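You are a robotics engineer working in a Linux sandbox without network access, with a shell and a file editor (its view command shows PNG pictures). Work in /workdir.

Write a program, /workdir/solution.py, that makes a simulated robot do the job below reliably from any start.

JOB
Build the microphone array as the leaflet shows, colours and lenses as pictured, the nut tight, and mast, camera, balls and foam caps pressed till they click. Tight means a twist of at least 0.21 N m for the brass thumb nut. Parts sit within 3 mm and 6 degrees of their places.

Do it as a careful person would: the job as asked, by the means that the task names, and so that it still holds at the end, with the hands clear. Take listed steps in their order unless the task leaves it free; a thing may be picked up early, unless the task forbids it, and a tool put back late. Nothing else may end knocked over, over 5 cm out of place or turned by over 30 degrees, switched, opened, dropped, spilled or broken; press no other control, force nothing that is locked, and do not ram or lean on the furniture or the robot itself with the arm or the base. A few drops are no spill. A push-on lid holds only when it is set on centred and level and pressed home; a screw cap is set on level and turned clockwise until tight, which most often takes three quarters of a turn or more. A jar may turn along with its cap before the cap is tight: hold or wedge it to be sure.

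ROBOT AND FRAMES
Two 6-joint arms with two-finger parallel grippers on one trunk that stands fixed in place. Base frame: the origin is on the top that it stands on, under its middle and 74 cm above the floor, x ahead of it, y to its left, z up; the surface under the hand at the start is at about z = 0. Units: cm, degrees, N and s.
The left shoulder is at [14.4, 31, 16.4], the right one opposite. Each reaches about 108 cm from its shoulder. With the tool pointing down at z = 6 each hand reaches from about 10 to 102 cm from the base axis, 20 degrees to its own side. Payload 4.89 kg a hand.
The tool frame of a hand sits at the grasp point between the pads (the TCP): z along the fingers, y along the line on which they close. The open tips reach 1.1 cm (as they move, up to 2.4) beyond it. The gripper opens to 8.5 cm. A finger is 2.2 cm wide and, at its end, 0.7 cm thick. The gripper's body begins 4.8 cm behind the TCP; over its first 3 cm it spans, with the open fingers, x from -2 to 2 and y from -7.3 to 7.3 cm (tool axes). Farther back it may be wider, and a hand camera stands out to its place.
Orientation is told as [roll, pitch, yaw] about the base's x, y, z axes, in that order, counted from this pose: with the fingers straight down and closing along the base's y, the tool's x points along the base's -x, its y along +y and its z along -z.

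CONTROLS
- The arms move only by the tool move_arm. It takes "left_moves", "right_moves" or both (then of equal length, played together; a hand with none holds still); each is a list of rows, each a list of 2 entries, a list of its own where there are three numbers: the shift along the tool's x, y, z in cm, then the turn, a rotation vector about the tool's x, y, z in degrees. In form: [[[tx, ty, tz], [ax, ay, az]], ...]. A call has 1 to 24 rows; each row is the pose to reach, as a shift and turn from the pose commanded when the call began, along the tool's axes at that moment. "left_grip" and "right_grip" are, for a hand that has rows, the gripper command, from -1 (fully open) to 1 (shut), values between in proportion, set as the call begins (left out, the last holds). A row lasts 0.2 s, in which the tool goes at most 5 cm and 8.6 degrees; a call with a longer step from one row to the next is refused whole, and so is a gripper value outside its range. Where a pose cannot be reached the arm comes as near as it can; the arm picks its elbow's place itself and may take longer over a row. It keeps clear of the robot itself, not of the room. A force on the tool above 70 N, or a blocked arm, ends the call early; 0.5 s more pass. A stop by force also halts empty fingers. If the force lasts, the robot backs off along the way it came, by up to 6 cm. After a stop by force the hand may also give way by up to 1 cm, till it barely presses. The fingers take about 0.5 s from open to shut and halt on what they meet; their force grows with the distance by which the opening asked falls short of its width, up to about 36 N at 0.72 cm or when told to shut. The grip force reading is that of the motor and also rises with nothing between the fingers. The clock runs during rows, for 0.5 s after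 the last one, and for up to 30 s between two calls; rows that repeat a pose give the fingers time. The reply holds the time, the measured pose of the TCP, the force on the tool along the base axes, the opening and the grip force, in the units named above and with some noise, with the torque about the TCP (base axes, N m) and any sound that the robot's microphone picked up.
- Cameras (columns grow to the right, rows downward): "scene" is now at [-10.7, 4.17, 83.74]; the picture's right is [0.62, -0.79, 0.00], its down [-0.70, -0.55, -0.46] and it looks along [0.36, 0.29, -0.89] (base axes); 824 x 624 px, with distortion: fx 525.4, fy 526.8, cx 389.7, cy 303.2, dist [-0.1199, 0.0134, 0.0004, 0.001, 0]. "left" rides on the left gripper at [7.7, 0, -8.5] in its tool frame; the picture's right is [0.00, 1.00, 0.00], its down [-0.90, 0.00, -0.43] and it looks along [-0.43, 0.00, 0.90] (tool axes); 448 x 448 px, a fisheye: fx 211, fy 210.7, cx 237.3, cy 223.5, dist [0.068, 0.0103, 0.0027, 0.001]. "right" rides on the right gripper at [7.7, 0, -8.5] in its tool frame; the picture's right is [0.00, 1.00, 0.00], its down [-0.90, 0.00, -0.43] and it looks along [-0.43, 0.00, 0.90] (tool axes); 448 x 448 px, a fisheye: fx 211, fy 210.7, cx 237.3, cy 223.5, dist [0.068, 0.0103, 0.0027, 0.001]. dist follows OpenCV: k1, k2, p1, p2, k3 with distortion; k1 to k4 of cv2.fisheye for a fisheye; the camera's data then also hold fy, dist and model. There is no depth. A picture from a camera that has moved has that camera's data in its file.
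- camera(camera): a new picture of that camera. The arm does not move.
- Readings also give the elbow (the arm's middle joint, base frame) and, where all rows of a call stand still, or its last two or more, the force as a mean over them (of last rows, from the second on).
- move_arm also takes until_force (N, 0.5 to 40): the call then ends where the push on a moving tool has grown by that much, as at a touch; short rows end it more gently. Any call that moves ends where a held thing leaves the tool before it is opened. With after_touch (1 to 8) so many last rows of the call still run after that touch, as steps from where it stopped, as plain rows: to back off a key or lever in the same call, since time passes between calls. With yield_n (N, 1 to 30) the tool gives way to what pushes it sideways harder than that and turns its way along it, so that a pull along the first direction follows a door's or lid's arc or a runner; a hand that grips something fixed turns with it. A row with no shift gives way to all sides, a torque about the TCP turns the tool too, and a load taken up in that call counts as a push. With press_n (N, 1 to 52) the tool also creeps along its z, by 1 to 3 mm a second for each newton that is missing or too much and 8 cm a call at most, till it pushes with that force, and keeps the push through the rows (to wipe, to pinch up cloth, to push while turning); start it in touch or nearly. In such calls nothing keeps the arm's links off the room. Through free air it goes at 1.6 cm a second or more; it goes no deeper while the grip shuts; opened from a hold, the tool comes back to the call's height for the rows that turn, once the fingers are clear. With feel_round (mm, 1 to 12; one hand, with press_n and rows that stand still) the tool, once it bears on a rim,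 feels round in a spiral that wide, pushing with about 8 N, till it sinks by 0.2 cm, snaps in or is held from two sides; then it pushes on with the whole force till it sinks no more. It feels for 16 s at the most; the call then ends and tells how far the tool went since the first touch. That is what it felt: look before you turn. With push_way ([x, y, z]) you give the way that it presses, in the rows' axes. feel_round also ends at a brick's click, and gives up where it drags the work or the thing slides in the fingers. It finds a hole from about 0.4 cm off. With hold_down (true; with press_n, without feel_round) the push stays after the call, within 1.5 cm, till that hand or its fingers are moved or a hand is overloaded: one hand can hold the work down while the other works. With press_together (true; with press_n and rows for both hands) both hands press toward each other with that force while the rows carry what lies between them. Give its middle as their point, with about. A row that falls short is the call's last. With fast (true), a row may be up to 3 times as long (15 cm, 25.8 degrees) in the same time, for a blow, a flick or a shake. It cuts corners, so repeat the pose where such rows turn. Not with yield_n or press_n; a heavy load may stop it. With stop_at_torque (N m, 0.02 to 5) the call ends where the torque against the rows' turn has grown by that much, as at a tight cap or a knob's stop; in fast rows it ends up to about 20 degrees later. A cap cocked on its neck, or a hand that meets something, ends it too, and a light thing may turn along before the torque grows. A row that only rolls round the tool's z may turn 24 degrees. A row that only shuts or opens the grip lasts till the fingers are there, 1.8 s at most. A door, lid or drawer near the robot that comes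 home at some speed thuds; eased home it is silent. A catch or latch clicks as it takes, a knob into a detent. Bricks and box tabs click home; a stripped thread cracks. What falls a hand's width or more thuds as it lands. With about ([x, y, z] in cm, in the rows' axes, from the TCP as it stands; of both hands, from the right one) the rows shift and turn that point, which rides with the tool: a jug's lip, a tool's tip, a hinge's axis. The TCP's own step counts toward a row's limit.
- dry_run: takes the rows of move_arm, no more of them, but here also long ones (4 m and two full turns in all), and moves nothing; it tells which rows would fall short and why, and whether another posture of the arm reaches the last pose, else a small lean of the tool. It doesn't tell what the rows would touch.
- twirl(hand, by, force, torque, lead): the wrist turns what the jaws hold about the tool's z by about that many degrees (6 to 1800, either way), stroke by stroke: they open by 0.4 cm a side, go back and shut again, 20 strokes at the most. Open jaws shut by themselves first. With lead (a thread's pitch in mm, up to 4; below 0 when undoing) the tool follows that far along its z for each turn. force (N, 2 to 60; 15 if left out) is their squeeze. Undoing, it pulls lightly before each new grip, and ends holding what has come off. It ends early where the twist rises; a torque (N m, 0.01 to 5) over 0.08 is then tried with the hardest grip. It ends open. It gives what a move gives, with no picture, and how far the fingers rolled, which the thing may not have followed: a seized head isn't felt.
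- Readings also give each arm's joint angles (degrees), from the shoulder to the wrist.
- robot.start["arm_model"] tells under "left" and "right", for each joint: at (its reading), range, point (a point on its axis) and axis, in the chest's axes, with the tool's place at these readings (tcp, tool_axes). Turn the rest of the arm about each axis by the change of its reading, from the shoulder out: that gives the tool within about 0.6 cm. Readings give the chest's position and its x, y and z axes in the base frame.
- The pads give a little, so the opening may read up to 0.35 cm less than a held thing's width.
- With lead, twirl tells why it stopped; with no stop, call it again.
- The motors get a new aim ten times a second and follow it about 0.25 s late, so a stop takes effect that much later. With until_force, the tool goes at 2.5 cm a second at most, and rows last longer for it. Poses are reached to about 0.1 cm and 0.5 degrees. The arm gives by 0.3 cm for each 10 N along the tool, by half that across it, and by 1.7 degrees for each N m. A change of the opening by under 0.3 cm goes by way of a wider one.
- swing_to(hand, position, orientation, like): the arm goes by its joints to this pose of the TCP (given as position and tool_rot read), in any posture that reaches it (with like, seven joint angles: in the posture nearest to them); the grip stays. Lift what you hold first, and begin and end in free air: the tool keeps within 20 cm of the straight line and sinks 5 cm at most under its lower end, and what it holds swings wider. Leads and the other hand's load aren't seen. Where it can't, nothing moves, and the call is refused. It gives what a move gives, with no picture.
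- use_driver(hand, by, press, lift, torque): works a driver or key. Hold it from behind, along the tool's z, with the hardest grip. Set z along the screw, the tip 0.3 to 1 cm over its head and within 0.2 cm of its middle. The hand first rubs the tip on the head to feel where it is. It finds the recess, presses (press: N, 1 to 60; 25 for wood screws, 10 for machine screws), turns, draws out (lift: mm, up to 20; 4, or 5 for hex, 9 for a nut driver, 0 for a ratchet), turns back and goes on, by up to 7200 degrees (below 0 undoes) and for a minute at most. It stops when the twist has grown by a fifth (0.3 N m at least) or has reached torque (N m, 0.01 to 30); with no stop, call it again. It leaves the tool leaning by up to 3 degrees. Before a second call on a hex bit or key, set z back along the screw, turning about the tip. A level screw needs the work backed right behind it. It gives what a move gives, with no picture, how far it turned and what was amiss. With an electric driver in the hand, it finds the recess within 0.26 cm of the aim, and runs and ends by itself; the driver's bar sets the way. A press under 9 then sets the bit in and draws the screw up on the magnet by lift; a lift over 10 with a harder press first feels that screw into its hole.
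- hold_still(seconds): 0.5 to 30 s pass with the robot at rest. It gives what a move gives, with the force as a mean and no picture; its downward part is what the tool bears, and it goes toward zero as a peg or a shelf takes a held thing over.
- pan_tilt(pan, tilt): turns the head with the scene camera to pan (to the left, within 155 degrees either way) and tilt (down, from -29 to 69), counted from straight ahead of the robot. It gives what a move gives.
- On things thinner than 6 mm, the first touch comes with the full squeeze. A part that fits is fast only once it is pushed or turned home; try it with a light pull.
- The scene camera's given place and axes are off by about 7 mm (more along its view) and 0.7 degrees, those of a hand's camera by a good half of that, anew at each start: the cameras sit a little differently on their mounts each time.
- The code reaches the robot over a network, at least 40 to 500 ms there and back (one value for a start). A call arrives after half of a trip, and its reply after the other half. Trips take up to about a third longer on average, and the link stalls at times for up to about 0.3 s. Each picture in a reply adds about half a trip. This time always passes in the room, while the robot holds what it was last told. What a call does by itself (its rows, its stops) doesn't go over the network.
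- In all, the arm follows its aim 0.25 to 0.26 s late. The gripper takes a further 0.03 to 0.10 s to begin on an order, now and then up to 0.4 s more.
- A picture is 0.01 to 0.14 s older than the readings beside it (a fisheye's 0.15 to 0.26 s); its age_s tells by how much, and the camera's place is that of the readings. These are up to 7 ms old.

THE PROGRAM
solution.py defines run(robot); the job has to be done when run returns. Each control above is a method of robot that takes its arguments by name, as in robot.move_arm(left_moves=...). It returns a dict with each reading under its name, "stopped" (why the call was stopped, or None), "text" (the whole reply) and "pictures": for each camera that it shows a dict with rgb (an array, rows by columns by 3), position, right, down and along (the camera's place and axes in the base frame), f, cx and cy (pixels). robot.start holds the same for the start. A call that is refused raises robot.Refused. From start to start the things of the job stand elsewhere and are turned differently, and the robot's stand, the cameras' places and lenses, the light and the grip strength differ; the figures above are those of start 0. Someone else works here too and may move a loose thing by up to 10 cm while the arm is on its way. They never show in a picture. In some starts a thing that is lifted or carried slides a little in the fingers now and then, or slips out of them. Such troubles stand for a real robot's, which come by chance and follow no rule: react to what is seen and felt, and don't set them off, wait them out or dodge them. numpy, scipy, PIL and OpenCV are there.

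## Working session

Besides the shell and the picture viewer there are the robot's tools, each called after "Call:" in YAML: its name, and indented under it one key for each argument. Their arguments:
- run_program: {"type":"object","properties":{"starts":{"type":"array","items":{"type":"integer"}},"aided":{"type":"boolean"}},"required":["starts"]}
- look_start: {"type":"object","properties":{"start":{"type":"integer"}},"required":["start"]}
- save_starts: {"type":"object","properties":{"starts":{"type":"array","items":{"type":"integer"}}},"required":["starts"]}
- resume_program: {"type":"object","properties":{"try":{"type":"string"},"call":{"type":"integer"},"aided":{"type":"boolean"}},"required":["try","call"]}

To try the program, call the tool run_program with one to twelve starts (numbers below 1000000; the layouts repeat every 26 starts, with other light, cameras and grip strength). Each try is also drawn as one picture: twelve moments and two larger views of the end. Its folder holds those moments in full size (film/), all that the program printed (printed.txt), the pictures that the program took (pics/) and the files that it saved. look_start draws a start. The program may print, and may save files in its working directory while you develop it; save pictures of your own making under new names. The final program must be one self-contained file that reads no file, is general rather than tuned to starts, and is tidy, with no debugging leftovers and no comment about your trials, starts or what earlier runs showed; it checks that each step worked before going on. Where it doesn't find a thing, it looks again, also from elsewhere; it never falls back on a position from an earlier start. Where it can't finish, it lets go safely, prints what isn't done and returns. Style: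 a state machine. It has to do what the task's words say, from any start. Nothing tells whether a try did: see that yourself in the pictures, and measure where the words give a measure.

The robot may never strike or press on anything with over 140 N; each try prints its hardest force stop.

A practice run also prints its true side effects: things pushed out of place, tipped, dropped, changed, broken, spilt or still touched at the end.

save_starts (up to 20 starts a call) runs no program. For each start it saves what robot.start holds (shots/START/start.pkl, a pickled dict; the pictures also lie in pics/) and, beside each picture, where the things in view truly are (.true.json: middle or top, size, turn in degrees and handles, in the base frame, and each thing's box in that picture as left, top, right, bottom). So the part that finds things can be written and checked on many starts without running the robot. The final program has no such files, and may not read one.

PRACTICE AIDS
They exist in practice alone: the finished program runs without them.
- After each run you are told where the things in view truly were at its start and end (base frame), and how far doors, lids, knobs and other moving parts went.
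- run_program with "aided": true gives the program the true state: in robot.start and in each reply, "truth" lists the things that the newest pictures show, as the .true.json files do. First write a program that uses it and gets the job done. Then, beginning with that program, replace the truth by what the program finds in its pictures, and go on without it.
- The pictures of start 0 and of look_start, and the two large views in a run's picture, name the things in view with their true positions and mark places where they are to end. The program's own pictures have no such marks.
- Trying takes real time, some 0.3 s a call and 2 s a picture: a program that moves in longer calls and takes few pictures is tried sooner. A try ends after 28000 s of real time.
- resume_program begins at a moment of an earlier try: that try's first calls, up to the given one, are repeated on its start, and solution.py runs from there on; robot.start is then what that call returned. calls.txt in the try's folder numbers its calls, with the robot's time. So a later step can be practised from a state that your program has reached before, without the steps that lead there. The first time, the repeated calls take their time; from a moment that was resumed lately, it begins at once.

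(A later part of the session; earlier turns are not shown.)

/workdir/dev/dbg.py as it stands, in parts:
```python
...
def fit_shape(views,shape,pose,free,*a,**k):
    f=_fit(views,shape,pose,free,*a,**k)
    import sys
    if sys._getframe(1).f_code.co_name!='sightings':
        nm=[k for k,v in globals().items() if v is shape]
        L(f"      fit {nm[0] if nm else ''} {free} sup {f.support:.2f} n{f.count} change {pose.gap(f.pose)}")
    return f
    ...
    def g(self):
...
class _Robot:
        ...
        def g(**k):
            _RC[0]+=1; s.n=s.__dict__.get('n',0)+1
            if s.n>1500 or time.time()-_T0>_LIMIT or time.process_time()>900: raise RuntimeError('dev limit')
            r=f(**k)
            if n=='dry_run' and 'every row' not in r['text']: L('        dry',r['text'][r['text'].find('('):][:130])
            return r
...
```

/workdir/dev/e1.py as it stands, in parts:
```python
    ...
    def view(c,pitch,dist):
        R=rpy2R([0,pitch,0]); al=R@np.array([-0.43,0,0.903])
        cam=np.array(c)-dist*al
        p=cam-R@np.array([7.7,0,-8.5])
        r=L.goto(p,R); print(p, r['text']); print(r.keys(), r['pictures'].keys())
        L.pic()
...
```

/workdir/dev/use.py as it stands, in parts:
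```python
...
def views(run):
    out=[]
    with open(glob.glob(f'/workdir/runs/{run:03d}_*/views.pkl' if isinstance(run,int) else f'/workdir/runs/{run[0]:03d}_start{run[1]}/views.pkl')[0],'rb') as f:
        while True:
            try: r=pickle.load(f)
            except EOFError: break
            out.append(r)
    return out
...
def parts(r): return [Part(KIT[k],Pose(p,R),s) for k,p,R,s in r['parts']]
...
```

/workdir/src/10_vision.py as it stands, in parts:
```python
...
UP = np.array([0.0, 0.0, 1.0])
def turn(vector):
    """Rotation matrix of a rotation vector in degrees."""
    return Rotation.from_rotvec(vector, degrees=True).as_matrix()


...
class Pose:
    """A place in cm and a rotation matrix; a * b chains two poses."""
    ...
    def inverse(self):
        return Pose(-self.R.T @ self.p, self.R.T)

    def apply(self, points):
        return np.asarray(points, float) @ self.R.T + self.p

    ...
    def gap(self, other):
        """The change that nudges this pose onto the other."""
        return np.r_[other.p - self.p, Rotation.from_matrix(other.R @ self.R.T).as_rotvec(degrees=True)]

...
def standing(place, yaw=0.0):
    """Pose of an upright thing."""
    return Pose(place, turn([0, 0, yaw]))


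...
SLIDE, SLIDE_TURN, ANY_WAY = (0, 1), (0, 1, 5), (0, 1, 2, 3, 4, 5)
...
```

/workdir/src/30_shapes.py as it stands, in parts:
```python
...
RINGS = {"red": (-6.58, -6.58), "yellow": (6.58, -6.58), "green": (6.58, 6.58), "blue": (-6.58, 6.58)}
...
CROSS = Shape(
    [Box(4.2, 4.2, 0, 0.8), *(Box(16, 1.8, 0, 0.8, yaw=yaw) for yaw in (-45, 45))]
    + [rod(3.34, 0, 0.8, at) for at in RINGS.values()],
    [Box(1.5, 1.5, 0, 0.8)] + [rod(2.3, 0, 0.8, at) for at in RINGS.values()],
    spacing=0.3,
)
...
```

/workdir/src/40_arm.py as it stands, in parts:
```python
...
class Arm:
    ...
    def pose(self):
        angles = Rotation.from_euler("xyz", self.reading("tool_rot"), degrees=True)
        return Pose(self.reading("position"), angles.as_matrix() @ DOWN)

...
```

View /workdir/m.png

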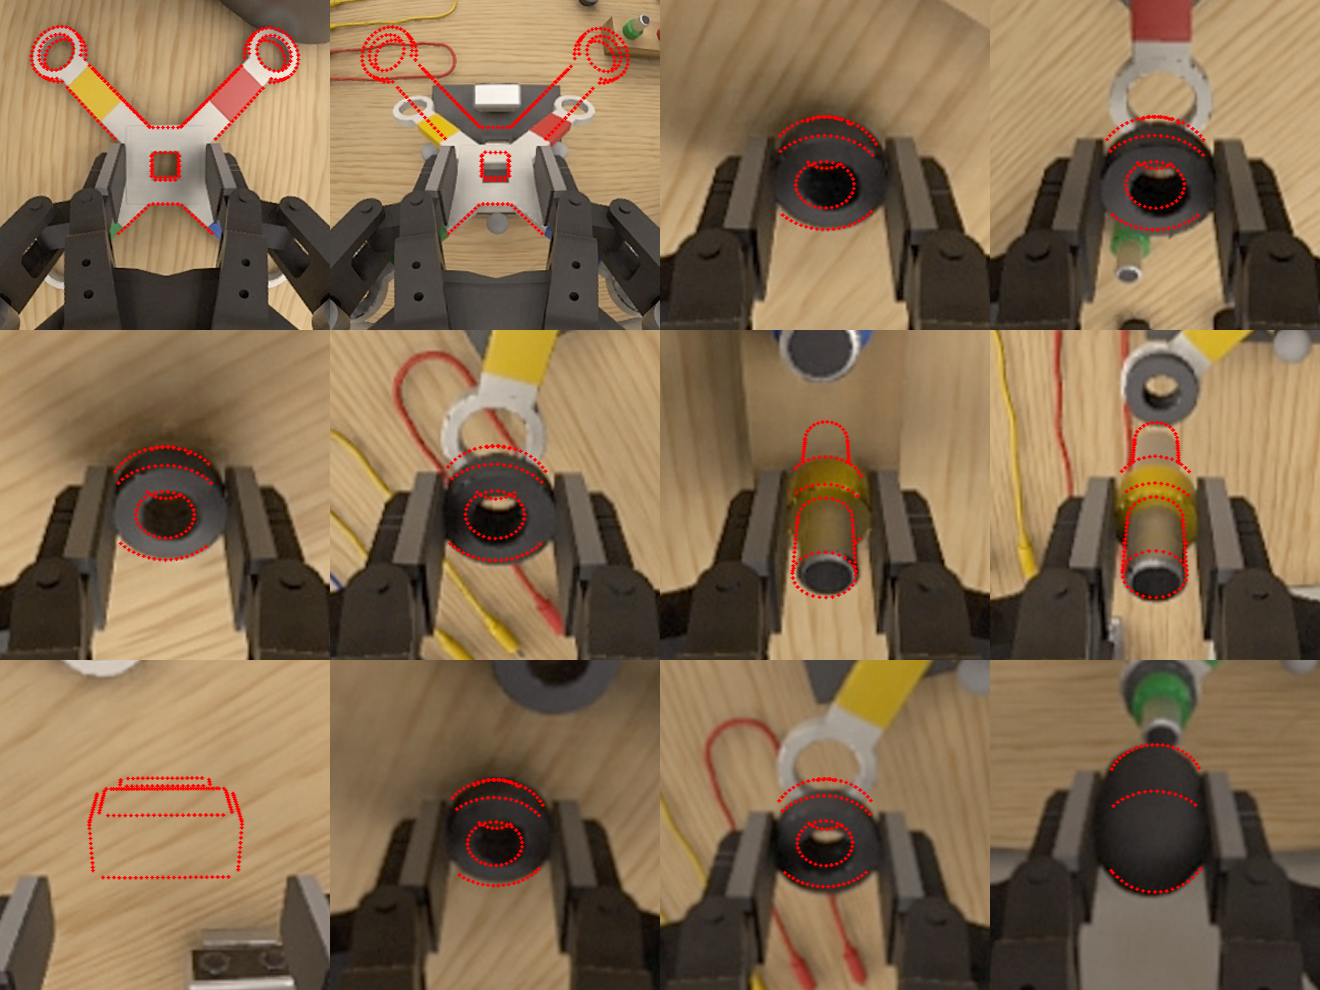

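```bash
cd /workdir && export OMP_NUM_THREADS=1 && cat > dev/t19.py <<'E'
from dev.use import *
TN={'base':'array base','cross':'white cross','camera':'stereo camera','mast':'square mast','nut':'brass thumb nut','ball':'marker ball','mount':'rubber mount','cap':'round foam cap',**{c+' microphone':c+' pencil microphone' for c in RINGS}}
def tr(r,name,near):
    T=[t for t in r['truth'] or [] if t['name']==TN[name]]
    if not T: return None
    t=min(T,key=lambda t:np.linalg.norm(t['centre']-near)); return np.array(t['centre']) if np.linalg.norm(t['centre']-near)<1.5 else None
if __name__=='__main__':
  for run in ((30,0),(31,11),(31,1)):
    V=views(run); print(run, V[-1]['mount'])
    for i,r in enumerate(V):
        if r['state']!='aim' or r['step'] in('camera','ball','mast','cross','nut'): continue
        v=mk(r); P=parts(r); held=cur(r); g=[p for p in P if p.kind.name=='cross'][0]
        scr=[(p.kind.shape,p.pose) for p in P if p.state=='fitted' and p is not g]+[(held.kind.shape,held.pose)]
        ring=min(RINGS.values(),key=lambda a:np.linalg.norm((g.pose.apply([*a,0])-held.pose.p)[:2]))
        tp=tr(r,held.kind.name,held.middle)
        ms=[t['centre'] for q in V[i:] for t in q['truth'] or [] if t['name']=='rubber mount' and abs(t['centre'][2]-10.6)<0.06 and np.linalg.norm((t['centre']-held.pose.p)[:2])<1]
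        if tp is None or not ms: continue
        want=np.mean(ms,0)-tp; B=standing((0,0,0),v.tool.yaw+180).R; out=''
        for free in (SLIDE_TURN,(0,1,2,5),ANY_WAY):
            f=fit_shape([v],CROSS,g.pose,free,0.4 if free is SLIDE_TURN else 0,3,scr)
            if free is SLIDE_TURN: g.pose=f.pose
            s=f.pose.apply([*ring,0]); e=(s-held.pose.p-want)@B
            out+=' | %5.2f %5.2f z%5.2f t%.1f s%.2f'%(e[0],e[1],s[2]-9.7,f.pose.tilt,f.support)
        print('%3d %-5s yaw%4d'%(i,r['step'][:5],v.tool.yaw),'hid',((tp-held.middle)@B).round(2),out)
E
python3 -m dev.t19
```

```text
(30, 0) [-0.44 -0.09 -0.06 -0.31 -0.05  0.12]
 68 mount yaw 134 hid [-0.03  0.02  0.02]  | -0.10 -0.10 z-0.00 t0.0 s0.89 | -0.09 -0.10 z-0.03 t0.0 s0.89 | -0.09 -0.09 z-0.10 t0.5 s0.88
 72 mount yaw 164 hid [-0.01  0.04  0.09]  | -0.11 -0.05 z-0.00 t0.0 s0.86 | -0.11 -0.03 z-0.06 t0.0 s0.86 | -0.10 -0.03 z-0.03 t0.3 s0.86
 76 mount yaw -45 hid [-0.1   0.04  0.03]  | -0.10  0.16 z-0.00 t0.0 s0.88 | -0.10  0.16 z-0.03 t0.0 s0.88 | -0.10  0.16 z-0.11 t0.8 s0.87
 80 mount yaw  44 hid [-0.24 -0.02  0.05]  | -0.12  0.05 z-0.00 t0.0 s0.84 | -0.12  0.05 z-0.03 t0.0 s0.84 | -0.11  0.03 z-0.10 t0.6 s0.82
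 84 red m yaw  89 hid [-0.15  0.03  0.02]  | -0.12 -0.08 z-0.00 t0.0 s0.62 | -0.12 -0.11 z 0.09 t0.0 s0.65 | -0.12 -0.10 z 0.03 t0.4 s0.65
 88 yello yaw -90 hid [-0.07 -0.05 -0.03]  | -0.10  0.07 z-0.00 t0.0 s0.69 | -0.10  0.10 z 0.09 t0.0 s0.70 | -0.08  0.10 z 0.12 t1.8 s0.65
 92 green yaw -90 hid [-0.02  0.07  0.01]  | -0.11  0.14 z-0.00 t0.0 s0.71 | -0.12  0.21 z-0.20 t0.0 s0.70 | -0.13  0.24 z-0.42 t1.0 s0.70
 96 blue  yaw  59 hid [-0.17 -0.01 -0.03]  | -0.01  0.01 z-0.00 t0.0 s0.80 | -0.01 -0.00 z-0.09 t0.0 s0.80 | -0.02 -0.00 z 0.10 t2.5 s0.80
104 cap   yaw 164 hid [ 0.   -0.    0.07]  | -0.05 -0.09 z-0.00 t0.0 s0.64 | -0.07  0.04 z-0.28 t0.0 s0.66 | -0.05  0.03 z-0.19 t1.4 s0.67
108 cap   yaw   0 hid [ 0.14  0.01 -0.06]  |  0.18  0.09 z-0.00 t0.0 s0.63 |  0.15 -0.02 z-0.26 t0.0 s0.65 |  0.14 -0.02 z-0.34 t1.5 s0.64
112 cap   yaw  29 hid [-0.02  0.04  0.04]  |  0.09  0.11 z-0.00 t0.0 s0.78 |  0.06  0.09 z 0.23 t0.0 s0.78 |  0.06  0.08 z 0.37 t1.5 s0.82
(31, 11) [ 0.06  0.05 -0.05 -0.01 -0.2  -0.06]
 65 mount yaw 135 hid [-0.19  0.    0.3 ]  | -0.08  0.04 z-0.00 t0.0 s0.91 | -0.08  0.03 z-0.01 t0.0 s0.91 | -0.08  0.03 z-0.06 t0.4 s0.91
 69 mount yaw 134 hid [-0.09 -0.01  0.06]  |  0.00  0.01 z-0.00 t0.0 s0.91 |  0.01  0.01 z-0.02 t0.0 s0.89 |  0.01  0.02 z-0.05 t0.2 s0.91
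 73 mount yaw 164 hid [ 0.01 -0.04  0.09]  |  0.03 -0.09 z-0.00 t0.0 s0.88 |  0.03 -0.08 z-0.02 t0.0 s0.88 |  0.04 -0.09 z 0.02 t0.2 s0.89
 77 mount yaw-120 hid [-0.16 -0.02  0.05]  | -0.16 -0.04 z-0.00 t0.0 s0.85 | -0.16 -0.04 z 0.00 t0.0 s0.85 | -0.16 -0.04 z-0.14 t1.3 s0.86
 81 mount yaw-120 hid [0.14 0.03 0.1 ]  |  0.05 -0.04 z-0.00 t0.0 s0.84 |  0.05 -0.03 z 0.05 t0.0 s0.86 |  0.04 -0.02 z-0.09 t2.0 s0.87
 85 mount yaw -45 hid [ 0.08 -0.04  0.07]  | -0.05  0.00 z-0.00 t0.0 s0.89 | -0.05  0.00 z-0.01 t0.0 s0.89 | -0.05  0.00 z-0.07 t0.4 s0.88
 89 mount yaw  44 hid [-0.14  0.03 -0.01]  | -0.05  0.05 z-0.00 t0.0 s0.84 | -0.05  0.05 z-0.06 t0.0 s0.84 | -0.05  0.06 z-0.16 t2.1 s0.85
 93 red m yaw  90 hid [-0.12  0.02  0.04]  | -0.03  0.04 z-0.00 t0.0 s0.67 | -0.03  0.03 z 0.04 t0.0 s0.68 | -0.07  0.13 z-0.34 t2.4 s0.68
 97 yello yaw -89 hid [-0.12 -0.06 -0.01]  | -0.17 -0.14 z-0.00 t0.0 s0.64 | -0.17 -0.10 z 0.15 t0.0 s0.64 | -0.17 -0.10 z 0.06 t0.8 s0.66
101 yello yaw -90 hid [ 0.11 -0.02 -0.03]  |  0.03 -0.08 z-0.00 t0.0 s0.63 |  0.04 -0.02 z 0.18 t0.0 s0.67 |  0.04 -0.04 z 0.07 t0.8 s0.67
105 green yaw -90 hid [ 0.14 -0.02  0.04]  | -0.02 -0.07 z-0.00 t0.0 s0.69 | -0.02 -0.06 z-0.05 t0.0 s0.70 | -0.03 -0.04 z-0.14 t0.6 s0.70
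109 blue  yaw  60 hid [-0.2  -0.02  0.04]  | -0.08 -0.00 z-0.00 t0.0 s0.81 | -0.07 -0.02 z-0.12 t0.0 s0.81 | -0.07 -0.03 z-0.26 t0.9 s0.81
117 cap   yaw -89 hid [-0.02 -0.05  0.08]  | -0.11 -0.11 z-0.00 t0.1 s0.66 | -0.11 -0.06 z 0.17 t0.1 s0.66 | -0.11 -0.06 z 0.11 t0.8 s0.67
121 cap   yaw -59 hid [ 0.15 -0.01  0.09]  |  0.05 -0.00 z-0.00 t0.2 s0.81 |  0.06  0.01 z-0.12 t0.2 s0.81 |  0.07  0.02 z-0.29 t0.7 s0.79
125 cap   yaw   0 hid [0.15 0.01 0.05]  |  0.16  0.10 z-0.00 t0.3 s0.70 |  0.16  0.07 z 0.08 t0.3 s0.70 |  0.16  0.08 z 0.02 t0.8 s0.72
(31, 1) [ 0.27 -0.14 -0.84  0.02 -0.48  0.28]
 63 mount yaw 134 hid [-0.19  0.02 -0.  ]  | -0.09 -0.05 z-0.00 t0.0 s0.89 | -0.09 -0.05 z-0.02 t0.0 s0.89 | -0.09 -0.05 z-0.00 t0.1 s0.89
 67 mount yaw-105 hid [-0.18 -0.01  0.05]  | -0.26 -0.01 z-0.00 t0.0 s0.74 | -0.26 -0.02 z-0.03 t0.0 s0.74 | -0.26 -0.01 z-0.01 t0.1 s0.74
 71 mount yaw-120 hid [0.06 0.01 0.05]  | -0.03 -0.00 z-0.00 t0.0 s0.85 | -0.03 -0.01 z-0.02 t0.0 s0.84 | -0.03 -0.01 z 0.01 t0.1 s0.85
 75 mount yaw -45 hid [ 0.09 -0.02  0.03]  |  0.05  0.06 z-0.00 t0.0 s0.86 |  0.05  0.06 z-0.03 t0.0 s0.85 |  0.06  0.06 z-0.08 t0.4 s0.85
 79 mount yaw  44 hid [-0.03 -0.02  0.06]  |  0.10  0.04 z-0.00 t0.0 s0.77 |  0.10  0.04 z 0.00 t0.0 s0.77 |  0.11  0.05 z-0.03 t1.4 s0.77
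 83 red m yaw  89 hid [-0.09  0.02  0.05]  | -0.01  0.01 z-0.00 t0.0 s0.63 | -0.01 -0.00 z 0.05 t0.0 s0.64 | -0.01  0.01 z-0.02 t0.3 s0.63
 87 yello yaw -90 hid [-0.14  0.06 -0.1 ]  | -0.23  0.09 z-0.00 t0.0 s0.65 | -0.21  0.19 z 0.30 t0.0 s0.71 | -0.16  0.28 z 0.65 t1.7 s0.69
 91 green yaw -90 hid [0.07 0.03 0.06]  | -0.01  0.05 z-0.00 t0.0 s0.70 | -0.02  0.10 z-0.13 t0.0 s0.68 | -0.03  0.12 z-0.27 t1.4 s0.68
 95 blue  yaw  59 hid [-0.13 -0.01 -0.01]  | -0.01  0.03 z-0.00 t0.0 s0.77 | -0.01  0.04 z 0.05 t0.0 s0.78 | -0.02  0.07 z 0.33 t3.1 s0.78
103 cap   yaw 164 hid [-0.03 -0.01  0.03]  | -0.02 -0.12 z-0.00 t0.0 s0.63 | -0.06  0.04 z-0.32 t0.0 s0.60 |  0.00 -0.05 z-0.01 t1.9 s0.60
107 cap   yaw   0 hid [ 0.05 -0.04  0.24]  |  0.10  0.01 z-0.00 t0.0 s0.67 |  0.11  0.08 z 0.17 t0.0 s0.65 |  0.08 -0.04 z-0.31 t2.2 s0.67
111 cap   yaw   0 hid [-0.05 -0.01  0.06]  | -0.03  0.10 z-0.00 t0.0 s0.67 | -0.01  0.06 z 0.15 t0.0 s0.67 | -0.02  0.06 z 0.07 t1.2 s0.68
```

```bash
cd /workdir && grep -h "feel_round" runs/031_start11/log.txt runs/031_start1/log.txt runs/030_start0/log.txt | sed "s/.*_moves': 6} //; s/the \(right\|left\) tool went since the first touch//; s/stopped in row . (\(left\|right\) hand)://; s/F .*M \[[^]]*\]//; s/; the com.*//" | cut -c1-200
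```

```text
t273.1 [41.7, -5.28, 4.89] [0.0, 0.1, 0.3]  [': [-0.02, 0.03, -0.07]', 'heard: snap', ' it sank and bears again, or is held from two sides
t351.4 [47.01, -11.23, 8.11] [0.6, -0.1, -45.6]  [': [-0.03, 0.06, -0.57]', 'heard: snap', ' it sank and bears again, or is held from two sides
t382.7 [53.17, -5.29, 9.39] [-0.1, -0.2, -44.7]  [': [-0.04, 0.04, -0.07]', 'heard: snap', ' it sank and bears again, or is held from two sides
t582.2 [47.23, -5.29, 14.1] [-0.4, 0.4, -164.4]  [': [0.03, 0.27, -0.58]', ' it sank and bears again, or is held from two sides
t915.3 [40.56, -11.93, 12.86] [-0.3, -0.2, 165.0]  [': [-0.07, 0.21, -0.95]', ' it sank and bears again, or is held from two sides
t970.1 [40.62, -11.9, 13.52] [-0.2, 1.5, -119.6]  [': [0.08, 0.16, -0.26]', ' it sank and bears again, or is held from two sides
t1015.9 [40.56, -12.03, 13.09] [-0.2, -0.3, -119.8]  [': [0.0, 0.03, -0.7]', ' it sank and bears again, or is held from two sides
t1088.9 [53.6, 1.26, 12.99] [-0.3, 0.0, 44.8]  [': [-0.07, 0.01, -0.74]', ' it sank and bears again, or is held from two sides
t1187.4 [40.43, -12.29, 16.64] [0.6, 0.8, -89.9]  [': [-0.08, -0.19, -0.51]']
t1325.2 [53.67, 1.16, 14.36] [-0.2, -0.3, 59.9]  [': [0.01, 0.0, -2.62]', ' it sank and bears again, or is held from two sides
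t1405.4 [40.56, -11.97, 15.99] [0.3, 0.1, -89.9]  [': [-0.1, -0.01, -1.84]', 'heard: snap', ' it sank and bears again, or is held from two sides
t1487.2 [53.73, 1.28, 15.95] [0.3, -0.7, 0.1]  [': [0.21, 0.0, -1.95]', 'heard: snap', ' it sank and bears again, or is held from two sides
t323.9 [48.83, 2.75, 6.68] [-0.3, -0.4, 89.1]  [': [-0.08, -0.08, -0.58]', 'heard: snap', ' it sank and bears again, or is held from two sides
t357.8 [48.69, -8.9, 8.06] [-0.3, -0.2, -45.9]  [': [0.0, 0.12, -0.6]', 'heard: snap', ' it sank and bears again, or is held from two sides
t387.9 [54.89, -3.12, 9.37] [-0.1, 0.0, -45.1]  [': [0.2, -0.01, -0.67]', 'heard: snap', ' it sank and bears again, or is held from two sides
t506.8 [48.87, -3.05, 14.02] [0.6, 0.5, 0.0]  [': [-0.16, 0.03, -0.49]', ' it sank and bears again, or is held from two sides
t706.0 [42.24, 3.54, 13.14] [-0.1, 0.0, 134.5]  [': [0.06, -0.01, -0.7]', ' it sank and bears again, or is held from two sides
t745.8 [41.92, -9.7, 13.88] [1.1, 0.1, -105.0]  [': [-0.19, 0.17, -0.02]', ' it sank and bears again, or is held from two sides
t935.7 [42.27, -9.34, 14.37] [0.0, 0.7, -90.2]  [': [0.1, 0.27, -2.78]', ' it sank and bears again, or is held from two sides
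t977.0 [55.39, -9.69, 14.38] [0.2, -0.3, -90.4]  [': [-0.04, 0.02, -2.64]', ' it sank and bears again, or is held from two sides
t1054.2 [42.26, 3.57, 15.98] [0.6, 0.0, 89.4]  [': [-0.01, 0.0, -1.83]', 'heard: snap', ' it sank and bears again, or is held from two sides
t1088.3 [42.34, -9.63, 16.05] [0.1, -0.2, 164.8]  [': [0.03, 0.06, -0.07]', 'heard: snap', ' it sank and bears again, or is held from two sides
t233.0 [42.11, -4.3, 5.06] [0.1, 0.0, -0.4] F [-0.2, -0.7, 0.1] w 4.8 35.9 [': [-0.06, 0.01, -0.74]', 'heard: snap', ' it sank and bears again, or is held from two sides
t514.2 [47.42, -4.36, 14.14] [-0.2, -0.4, -0.7] F [0.5, -0.5, -0.1] w 3.0 35.6 [': [-0.06, 0.01, -0.01]', ' it sank and bears again, or is held from two sides
t715.9 [40.96, 2.34, 13.02] [0.7, -0.1, 134.5] F [0.2, 0.3, 0.4] w 2.96 35.7 [': [0.07, 0.02, -0.71]', ' it sank and bears again, or is held from two sides
t778.3 [54.06, -10.99, 12.98] [0.1, 0.7, -45.7] F [0.6, 0.4, 1.7] w 3.0 35.6 [': [0.04, 0.13, -0.83]', ' it sank and bears again, or is held from two sides
t810.3 [54.05, 2.08, 13.01] [0.0, -0.3, 44.4] F [0.0, -0.5, 1.1] w 2.92 35.5 [': [-0.07, -0.09, -0.79]', ' it sank and bears again, or is held from two sides
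t844.5 [41.16, 2.23, 14.35] [0.7, -0.1, 90.2] F [-0.1, -0.8, 1.0] w 2.19 35.2 [': [0.23, 0.02, 0.01]', ' it sank and bears again, or is held from two sides
t881.9 [40.86, -10.87, 14.31] [0.0, -0.4, -91.0] F [1.1, 0.4, 0.6] w 2.19 35.7 [': [0.02, 0.09, -2.68]', ' it sank and bears again, or is held from two sides
t955.5 [54.11, 2.17, 14.37] [0.2, -0.5, 59.8] F [-0.1, -1.1, 0.9] w 2.22 36.0 [': [-0.03, 0.01, -2.71]', ' it sank and bears again, or is held from two sides
t988.3 [41.01, 2.28, 15.88] [-0.2, 0.2, 89.6] F [-0.3, 0.6, 1.6] w 2.87 35.5 [': [0.04, 0.07, -1.91]', 'heard: snap', ' it sank and bears again, or is held from two sides
t1058.1 [54.07, -11.02, 16.13] [0.3, -0.1, -0.6] F [-0.2, -1.5, 1.4] w 2.87 35.3 [': [0.12, 0.03, -0.09]', 'heard: snap', ' it sank and bears again, or is held from two sides
```

```bash
cd /workdir && export OMP_NUM_THREADS=1 && cat > dev/t20.py <<'E'
from dev.t19 import *
for run in ((30,0),(31,11),(31,1)):
    V=views(run); print(run)
    for i,r in enumerate(V):
        if r['state']!='aim': continue
        held=cur(r); v=mk(r); u=mk(V[i-1]); B=standing((0,0,0),v.tool.yaw+180).R
        sh=held.kind.shape; hold=Pose(*r['hold']); out=''
        for w in (u,v):
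            P=w.tool*hold; B=standing((0,0,0),w.tool.yaw+180).R; out+=' ||'
            for free in ((0,),(0,2),(0,2,4)):
                f=fit_shape([w],sh,P,free,0.0,0,basis=B); g=P.gap(f.pose); g=np.r_[g[:3]@B,g[3:]@B]
                out+=' '+','.join('%5.2f'%g[k] if k<3 else '%4.1f'%g[k] for k in free)+' s%.1f;'%f.support
        if run!=(30,0) or i>60: print('%3d %-5s'%(i,r['step'][:5]),out)
E
python3 -m dev.t20 | cut -c1-150
```

```text
(30, 0)
 64 nut    ||  0.01 s0.9; -0.06,-0.08 s0.9; -0.34,-0.31, 4.4 s0.9; || -0.03 s0.8; -0.15,-0.15 s0.7; -0.25,-0.24, 3.7 s0.8;
 68 mount  ||  0.00 s0.5;  0.16, 0.22 s0.5;  0.35, 0.38,-4.0 s0.5; || -0.04 s0.6;  0.02, 0.10 s0.5; -0.11, 0.04, 3.5 s0.5;
 72 mount  ||  0.00 s0.5; -0.01,-0.01 s0.5;  0.29, 0.28,-5.0 s0.5; || -0.03 s0.5; -0.07,-0.06 s0.5; -0.07,-0.07,-0.0 s0.5;
 76 mount  || -0.00 s0.7;  0.03, 0.04 s0.7;  0.11, 0.11,-1.7 s0.7; || -0.06 s0.6; -0.13,-0.11 s0.7; -0.15,-0.11, 0.6 s0.6;
 80 mount  ||  0.00 s0.8; -0.09,-0.14 s0.8; -0.08,-0.13,-0.3 s0.9; || -0.05 s0.8; -0.17,-0.19 s0.8; -0.19,-0.20, 0.5 s0.8;
 84 red m  ||  0.00 s0.5;  0.11, 0.16 s0.4;  0.09, 0.24, 0.9 s0.4; || -0.04 s0.6;  0.19, 0.34 s0.6;  0.20, 0.50, 1.5 s0.6;
 88 yello  ||  0.00 s0.4;  0.15, 0.19 s0.4;  0.09, 0.25, 1.1 s0.4; || -0.15 s0.7; -0.45,-0.45 s0.8; -0.44,-0.52,-0.9 s0.9;
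 92 green  ||  0.01 s0.5; -0.26,-0.39 s0.6; -0.18,-0.52,-2.3 s0.6; || -0.02 s0.6; -0.39,-0.50 s0.8; -0.29,-0.54,-1.5 s0.8;
 96 blue   ||  0.00 s0.4;  0.18, 0.24 s0.4;  0.16, 0.40, 1.6 s0.4; ||  0.01 s0.7; -0.13,-0.23 s0.8; -0.05, 0.04, 1.2 s0.7;
100 cap    || -0.00 s0.6;  0.13, 0.14 s0.7;  0.18, 0.32, 3.6 s0.7; ||  0.00 s0.5;  0.23, 0.21 s0.6;  0.25, 0.30, 1.8 s0.6;
104 cap    ||  0.00 s0.4;  0.22, 0.32 s0.6;  0.31, 0.66, 7.5 s0.6; || -0.08 s0.3;  0.24, 0.42 s0.4;  0.34, 0.74, 6.2 s0.4;
108 cap    || -0.00 s0.6;  0.04, 0.06 s0.6;  0.15, 0.41, 6.4 s0.6; ||  0.12 s0.7;  0.09,-0.03 s0.7;  0.02,-0.55,-13.6 s0.7;
112 cap    || -0.00 s0.5;  0.14, 0.20 s0.5;  0.21, 0.46, 5.5 s0.7; || -0.03 s0.7;  0.04, 0.08 s0.7; -0.04,-0.40,-12.4 s0.7;
(31, 11)
 31 camer  || -0.00 s0.9; -0.11,-0.15 s0.9; -0.11,-0.10, 0.8 s0.9; ||  0.00 s0.8; -0.00,-0.00 s0.8; -0.04, 0.01, 0.9 s0.8;
 35 ball   ||  0.00 s0.7; -0.14,-0.20 s0.7; -0.15,-0.25,-1.1 s0.7; ||  0.01 s0.9; -0.13,-0.20 s1.0; -0.12,-0.17, 0.7 s1.0;
 39 ball   || -0.00 s0.6; -0.23,-0.33 s0.7; -0.24,-0.39,-1.0 s0.7; || -0.21 s0.8; -0.47,-0.37 s0.9; -0.50,-0.44,-1.4 s0.9;
 43 ball   || -0.01 s0.6; -0.28,-0.38 s0.7; -0.24,-0.43,-2.2 s0.6; || -0.07 s0.8; -0.28,-0.31 s0.8; -0.29,-0.35,-0.9 s0.8;
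 47 mast   ||  0.00 s0.7;  0.08, 0.10 s0.7;  0.07, 0.10, 0.0 s0.7; || -0.07 s0.5;  0.05, 0.15 s0.5; -0.10,-0.19,-0.9 s0.6;
 51 cross  || -0.00 s0.7; -0.01,-0.16 s0.9; -0.00,-0.23,-0.6 s0.9; || -0.06 s0.3; -0.05, 0.04 s0.3; -0.04, 0.05, 0.1 s0.3;
 57 cross  ||  0.00 s0.6; -0.08,-0.15 s0.8; -0.08,-0.15,-0.1 s0.8; ||  0.06 s0.5;  0.03,-0.05 s0.5;  0.03,-0.05,-0.0 s0.5;
 61 nut    || -0.00 s0.8; -0.13,-0.15 s0.8; -0.25,-0.27, 2.2 s0.9; ||  0.03 s0.6;  0.06, 0.06 s0.6;  0.18, 0.18,-1.6 s0.6;
 65 mount  ||  0.00 s0.7;  0.02, 0.02 s0.7;  0.04, 0.04,-0.5 s0.7; || -0.14 s0.5;  0.07, 0.36 s0.6;  0.04, 0.35, 0.8 s0.6;
 69 mount  || -0.00 s0.5;  0.12, 0.20 s0.6;  0.15, 0.22,-0.4 s0.6; || -0.01 s0.6;  0.06, 0.09 s0.5; -0.07, 0.01, 2.9 s0.6;
 73 mount  ||  0.00 s0.4;  0.05, 0.08 s0.4;  0.49, 0.52,-4.6 s0.5; ||  0.07 s0.5;  0.08, 0.01 s0.5;  0.07, 0.02, 0.5 s0.5;
 77 mount  || -0.00 s0.5;  0.01, 0.02 s0.5;  0.15, 0.18,-1.6 s0.5; || -0.20 s0.7; -0.16, 0.06 s0.7; -0.16, 0.06, 0.1 s0.7;
 81 mount  || -0.00 s0.9; -0.05,-0.07 s0.9; -0.04,-0.06,-0.1 s0.9; ||  0.01 s0.6;  0.07, 0.10 s0.7;  0.07, 0.10, 0.2 s0.7;
 85 mount  || -0.00 s0.9; -0.09,-0.14 s0.9; -0.07,-0.13,-0.3 s0.9; ||  0.03 s0.8; -0.06,-0.13 s0.8; -0.07,-0.14, 0.1 s0.8;
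 89 mount  || -0.00 s0.8;  0.03, 0.04 s0.7;  0.05, 0.06,-0.7 s0.8; || -0.02 s0.7; -0.04,-0.04 s0.7; -0.07,-0.04, 0.9 s0.7;
 93 red m  ||  0.00 s0.6; -0.02,-0.03 s0.6;  0.01,-0.11,-1.1 s0.6; || -0.00 s0.7; -0.23,-0.38 s0.8; -0.25,-0.55,-1.6 s0.8;
 97 yello  ||  0.00 s0.5; -0.15,-0.27 s0.6; -0.10,-0.39,-2.1 s0.6; || -0.13 s0.7; -0.32,-0.17 s0.8; -0.25,-0.27,-1.9 s0.8;
101 yello  || -0.00 s0.7; -0.20,-0.32 s0.8; -0.23,-0.42,-0.8 s0.7; ||  0.01 s0.7; -0.15,-0.24 s0.8; -0.16,-0.33,-0.7 s0.8;
105 green  || -0.00 s0.6; -0.10,-0.17 s0.7; -0.09,-0.36,-1.8 s0.6; || -0.03 s0.8; -0.15,-0.20 s0.8; -0.16,-0.24,-0.3 s0.8;
109 blue   || -0.00 s0.6; -0.20,-0.31 s0.6; -0.14,-0.41,-1.7 s0.7; || -0.05 s0.6; -0.31,-0.37 s0.7; -0.26,-0.72,-3.8 s0.8;
113 cap    ||  0.00 s0.6;  0.14, 0.25 s0.7;  0.08,-0.01,-5.5 s0.7; ||  0.03 s0.7;  0.12, 0.16 s0.8;  0.05,-0.07,-4.8 s0.7;
117 cap    ||  0.00 s0.6;  0.09, 0.15 s0.7;  0.14, 0.30, 2.7 s0.8; || -0.27 s0.5;  0.38, 0.67 s0.4;  0.38, 0.49,-4.8 s0.5;
121 cap    || -0.00 s0.5;  0.08, 0.14 s0.5;  0.08, 0.14,-0.0 s0.5; || -0.06 s0.5;  0.17, 0.34 s0.7;  0.21, 0.48, 2.6 s0.7;
125 cap    || -0.00 s0.4;  0.31, 0.39 s0.6;  0.31, 0.43, 1.2 s0.6; ||  0.00 s0.5;  0.43, 0.48 s0.6;  0.13, 0.27, 2.1 s0.5;
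(31, 1)
 35 camer  ||  0.00 s0.9; -0.05,-0.08 s0.9; -0.05,-0.03, 0.8 s0.9; ||  0.01 s0.8;  0.09, 0.10 s0.8;  0.07, 0.12, 0.7 s0.8;
 39 ball   || -0.00 s0.8; -0.25,-0.34 s0.9; -0.26,-0.44,-2.1 s0.9; || -0.01 s1.0; -0.23,-0.30 s1.0; -0.20,-0.21, 1.7 s1.0;
 43 ball   || -0.01 s0.8; -0.27,-0.38 s0.9; -0.29,-0.44,-1.0 s0.9; || -0.22 s0.6; -0.50,-0.40 s0.7; -0.49,-0.37, 0.2 s0.7;
 47 ball   ||  0.00 s0.9; -0.13,-0.20 s0.9; -0.14,-0.23,-0.5 s0.9; ||  0.05 s0.7; -0.11,-0.23 s0.7; -0.12,-0.22, 0.6 s0.7;
 51 mast   ||  0.00 s0.8;  0.07, 0.08 s0.8;  0.06, 0.08, 0.0 s0.8; || -0.09 s0.8;  0.07, 0.15 s0.9; -0.08,-0.25,-1.5 s0.9;
 55 cross  || -0.00 s0.8; -0.01,-0.09 s0.8; -0.02,-0.04, 0.5 s0.9; || -0.04 s0.9; -0.05,-0.05 s0.9; -0.05,-0.02, 0.3 s0.9;
 59 nut    || -0.00 s1.0;  0.01, 0.01 s1.0;  0.01, 0.02,-0.1 s1.0; || -0.06 s0.7; -0.16,-0.14 s0.8; -0.29,-0.25, 4.2 s0.7;
 63 mount  || -0.00 s0.8; -0.10,-0.15 s0.8; -0.04,-0.11,-1.5 s0.8; || -0.06 s0.5; -0.11,-0.08 s0.5; -0.32,-0.25, 4.0 s0.5;
 67 mount  || -0.00 s0.8; -0.10,-0.15 s0.8; -0.08,-0.13,-0.4 s0.8; || -0.11 s0.1;  0.64, 1.01 s0.4;  0.59, 0.96, 1.2 s0.4;
 71 mount  ||  0.00 s0.9; -0.09,-0.13 s0.9; -0.31,-0.32, 3.1 s1.0; || -0.00 s0.8; -0.08,-0.13 s0.8; -0.10,-0.14, 0.3 s0.8;
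 75 mount  || -0.01 s0.5; -0.16,-0.23 s0.5; -0.10,-0.18,-1.7 s0.5; || -0.00 s0.6; -0.08,-0.11 s0.6; -0.10,-0.13, 0.5 s0.6;
 79 mount  ||  0.00 s0.7;  0.00, 0.00 s0.8;  0.03, 0.02,-0.6 s0.7; ||  0.08 s0.7; -0.04,-0.20 s0.7; -0.03,-0.19,-0.4 s0.7;
 83 red m  || -0.00 s0.6; -0.01,-0.01 s0.6;  0.01,-0.05,-0.6 s0.6; || -0.01 s0.7; -0.31,-0.48 s0.7; -0.28,-0.59,-1.8 s0.8;
 87 yello  ||  0.01 s0.6; -0.18,-0.35 s0.6; -0.10,-0.47,-2.5 s0.6; || -0.18 s0.7; -0.49,-0.48 s0.9; -0.49,-0.51,-0.2 s0.9;
 91 green  ||  0.00 s0.6; -0.19,-0.32 s0.7; -0.18,-0.38,-0.5 s0.7; || -0.03 s0.8; -0.25,-0.37 s0.9; -0.25,-0.37,-0.0 s0.9;
 95 blue   ||  0.00 s0.6; -0.25,-0.39 s0.6; -0.19,-0.52,-2.0 s0.6; || -0.05 s0.8; -0.29,-0.38 s0.8; -0.27,-0.44,-0.9 s0.8;
 99 cap    ||  0.00 s0.7;  0.05, 0.08 s0.7; -0.05,-0.36,-9.4 s0.7; || -0.03 s0.7; -0.01, 0.03 s0.7; -0.09,-0.22,-4.7 s0.7;
103 cap    || -0.00 s0.6;  0.12, 0.20 s0.6;  0.01,-0.40,-13.6 s0.7; || -0.15 s0.3;  0.03, 0.21 s0.3; -0.08,-0.44,-15.6 s0.4;
107 cap    || -0.11 s0.3;  0.12, 0.23 s0.5; -0.01,-0.25,-9.5 s0.4; || -0.11 s0.4;  0.28, 0.45 s0.6;  0.31, 0.58, 2.5 s0.5;
111 cap    || -0.11 s0.4;  0.10, 0.29 s0.4;  0.17, 0.49, 3.3 s0.4; || -0.20 s0.4;  0.08, 0.32 s0.5;  0.18, 0.62, 5.3 s0.6;
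```

```bash
cd /workdir && export OMP_NUM_THREADS=1 && cat > dev/t21.py <<'E'
from dev.t19 import *
def measure(view,shape,held,grip_point):
    level=standing(grip_point,view.tool.yaw)
    plain=fit_shape([view],shape,held,(0,),0.5,basis=level.R)
    fits=[]
    for angle in range(-60,61,12):
        tipped=level*Pose(axes=turn([0,angle,0]))*level.inverse()*held
        fits.append(fit_shape([view],shape,tipped,(0,2,4),0.6,7,basis=level.R))
    return plain,fits,level
for run in ((31,11),(31,1)):
    V=views(run); print(run)
    for i,r in enumerate(V):
        if r['state']!='aim' or (run==(31,1) and i>70): continue
        held=cur(r); v=mk(r); t=time.time()
        plain,fits,level=measure(v,held.kind.shape,held.pose,held.pose.apply(held.kind.pinch*UP))
        best=max(fits,key=lambda f:f.support); d=lambda f:((f.pose.apply(held.kind.pinch*UP)-level.p)@level.R)[[0,2]].round(2)
        print('%3d %-5s'%(i,r['step'][:5]),d(plain),'s%.2f n%d'%(plain.support,plain.count),'| best',d(best),'tilt %.0f s%.2f n%d'%(held.pose.gap(best.pose)[3:]@level.R[:,1],best.support,best.count),'%.1fs'%(time.time()-t))
E
python3 -m dev.t21 | cut -c1-150
```

```text
(31, 11)
 31 camer [-0.  0.] s0.81 n131 | best [0.72 0.74] tilt -52 s0.95 n82 0.4s
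 35 ball  [-0.01  0.  ] s0.95 n55 | best [ 0.11 -0.18] tilt -41 s1.00 n26 0.2s
 39 ball  [0.21 0.  ] s0.85 n54 | best [ 0.37 -0.22] tilt -41 s1.00 n26 0.2s
 43 ball  [0.07 0.  ] s0.78 n54 | best [ 0.25 -0.26] tilt -52 s1.00 n32 0.2s
 47 mast  [-0.06  0.  ] s0.48 n130 | best [ 1.08 -1.26] tilt 29 s0.57 n145 0.4s
 51 cross [0.56 0.  ] s0.35 n336 | best [ 0.45 -0.4 ] tilt -48 s0.68 n316 1.0s
 57 cross [-0.06  0.  ] s0.49 n340 | best [ 0.43 -0.73] tilt 56 s0.72 n311 1.0s
 61 nut   [-0.03  0.  ] s0.61 n87 | best [-0.15  0.18] tilt 2 s0.63 n86 0.3s
 65 mount [0.14 0.  ] s0.53 n116 | best [-0.17  0.56] tilt 6 s0.63 n114 0.3s
 69 mount [0.01 0.  ] s0.55 n107 | best [-0.02  0.14] tilt 6 s0.57 n115 0.2s
 73 mount [-0.07  0.  ] s0.53 n117 | best [-0.06 -0.01] tilt -0 s0.53 n119 0.2s
 77 mount [0.2 0. ] s0.68 n108 | best [0.15 0.08] tilt 0 s0.69 n111 0.2s
 81 mount [-0.01  0.  ] s0.64 n107 | best [ 0.14 -0.16] tilt -2 s0.73 n99 0.2s
 85 mount [-0.03  0.  ] s0.77 n107 | best [ 0.26 -0.4 ] tilt -3 s0.86 n100 0.2s
 89 mount [0.02 0.  ] s0.69 n114 | best [ 0.19 -0.21] tilt -3 s0.74 n101 0.2s
 93 red m [0. 0.] s0.69 n140 | best [ 0.35 -0.54] tilt 2 s0.79 n142 0.2s
 97 yello [0.25 0.  ] s0.80 n136 | best [ 0.34 -0.13] tilt -0 s0.84 n137 0.2s
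101 yello [-0.01  0.  ] s0.70 n136 | best [ 0.21 -0.32] tilt 1 s0.80 n141 0.2s
105 green [0.03 0.  ] s0.78 n136 | best [ 0.17 -0.24] tilt 0 s0.82 n137 0.2s
109 blue  [0.05 0.  ] s0.61 n140 | best [ 0.5  -0.72] tilt 4 s0.79 n145 0.2s
113 cap   [-0.03  0.  ] s0.66 n58 | best [ 0.89 -0.03] tilt -47 s0.82 n65 0.1s
117 cap   [0.28 0.  ] s0.65 n57 | best [0.91 0.21] tilt -47 s0.83 n64 0.1s
121 cap   [0.06 0.  ] s0.47 n59 | best [-0.29  0.48] tilt -3 s0.74 n57 0.1s
125 cap   [-0.  0.] s0.49 n57 | best [-0.75 -0.21] tilt -28 s0.78 n58 0.1s
(31, 1)
 35 camer [-0.01  0.  ] s0.85 n132 | best [0.58 0.88] tilt -49 s0.97 n65 0.2s
 39 ball  [0.01 0.  ] s0.96 n54 | best [ 0.14 -0.2 ] tilt -2 s0.98 n53 0.1s
 43 ball  [0.22 0.  ] s0.62 n55 | best [ 0.41 -0.29] tilt -52 s0.90 n31 0.1s
 47 ball  [-0.05  0.  ] s0.65 n51 | best [ 0.08 -0.2 ] tilt -50 s0.89 n28 0.1s
 51 mast  [0.09 0.  ] s0.82 n127 | best [ 0.2  -0.26] tilt 3 s0.92 n134 0.2s
 55 cross [0.04 0.  ] s0.89 n340 | best [ 0.05 -0.02] tilt -0 s0.89 n341 0.9s
 59 nut   [0.06 0.  ] s0.71 n82 | best [0.02 0.07] tilt 3 s0.95 n78 0.2s
 63 mount [0.05 0.  ] s0.53 n112 | best [ 0.65 -0.77] tilt -46 s0.56 n108 0.2s
 67 mount [0.29 0.  ] s0.71 n108 | best [ 0.61 -0.44] tilt -4 s0.84 n101 0.2s
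```

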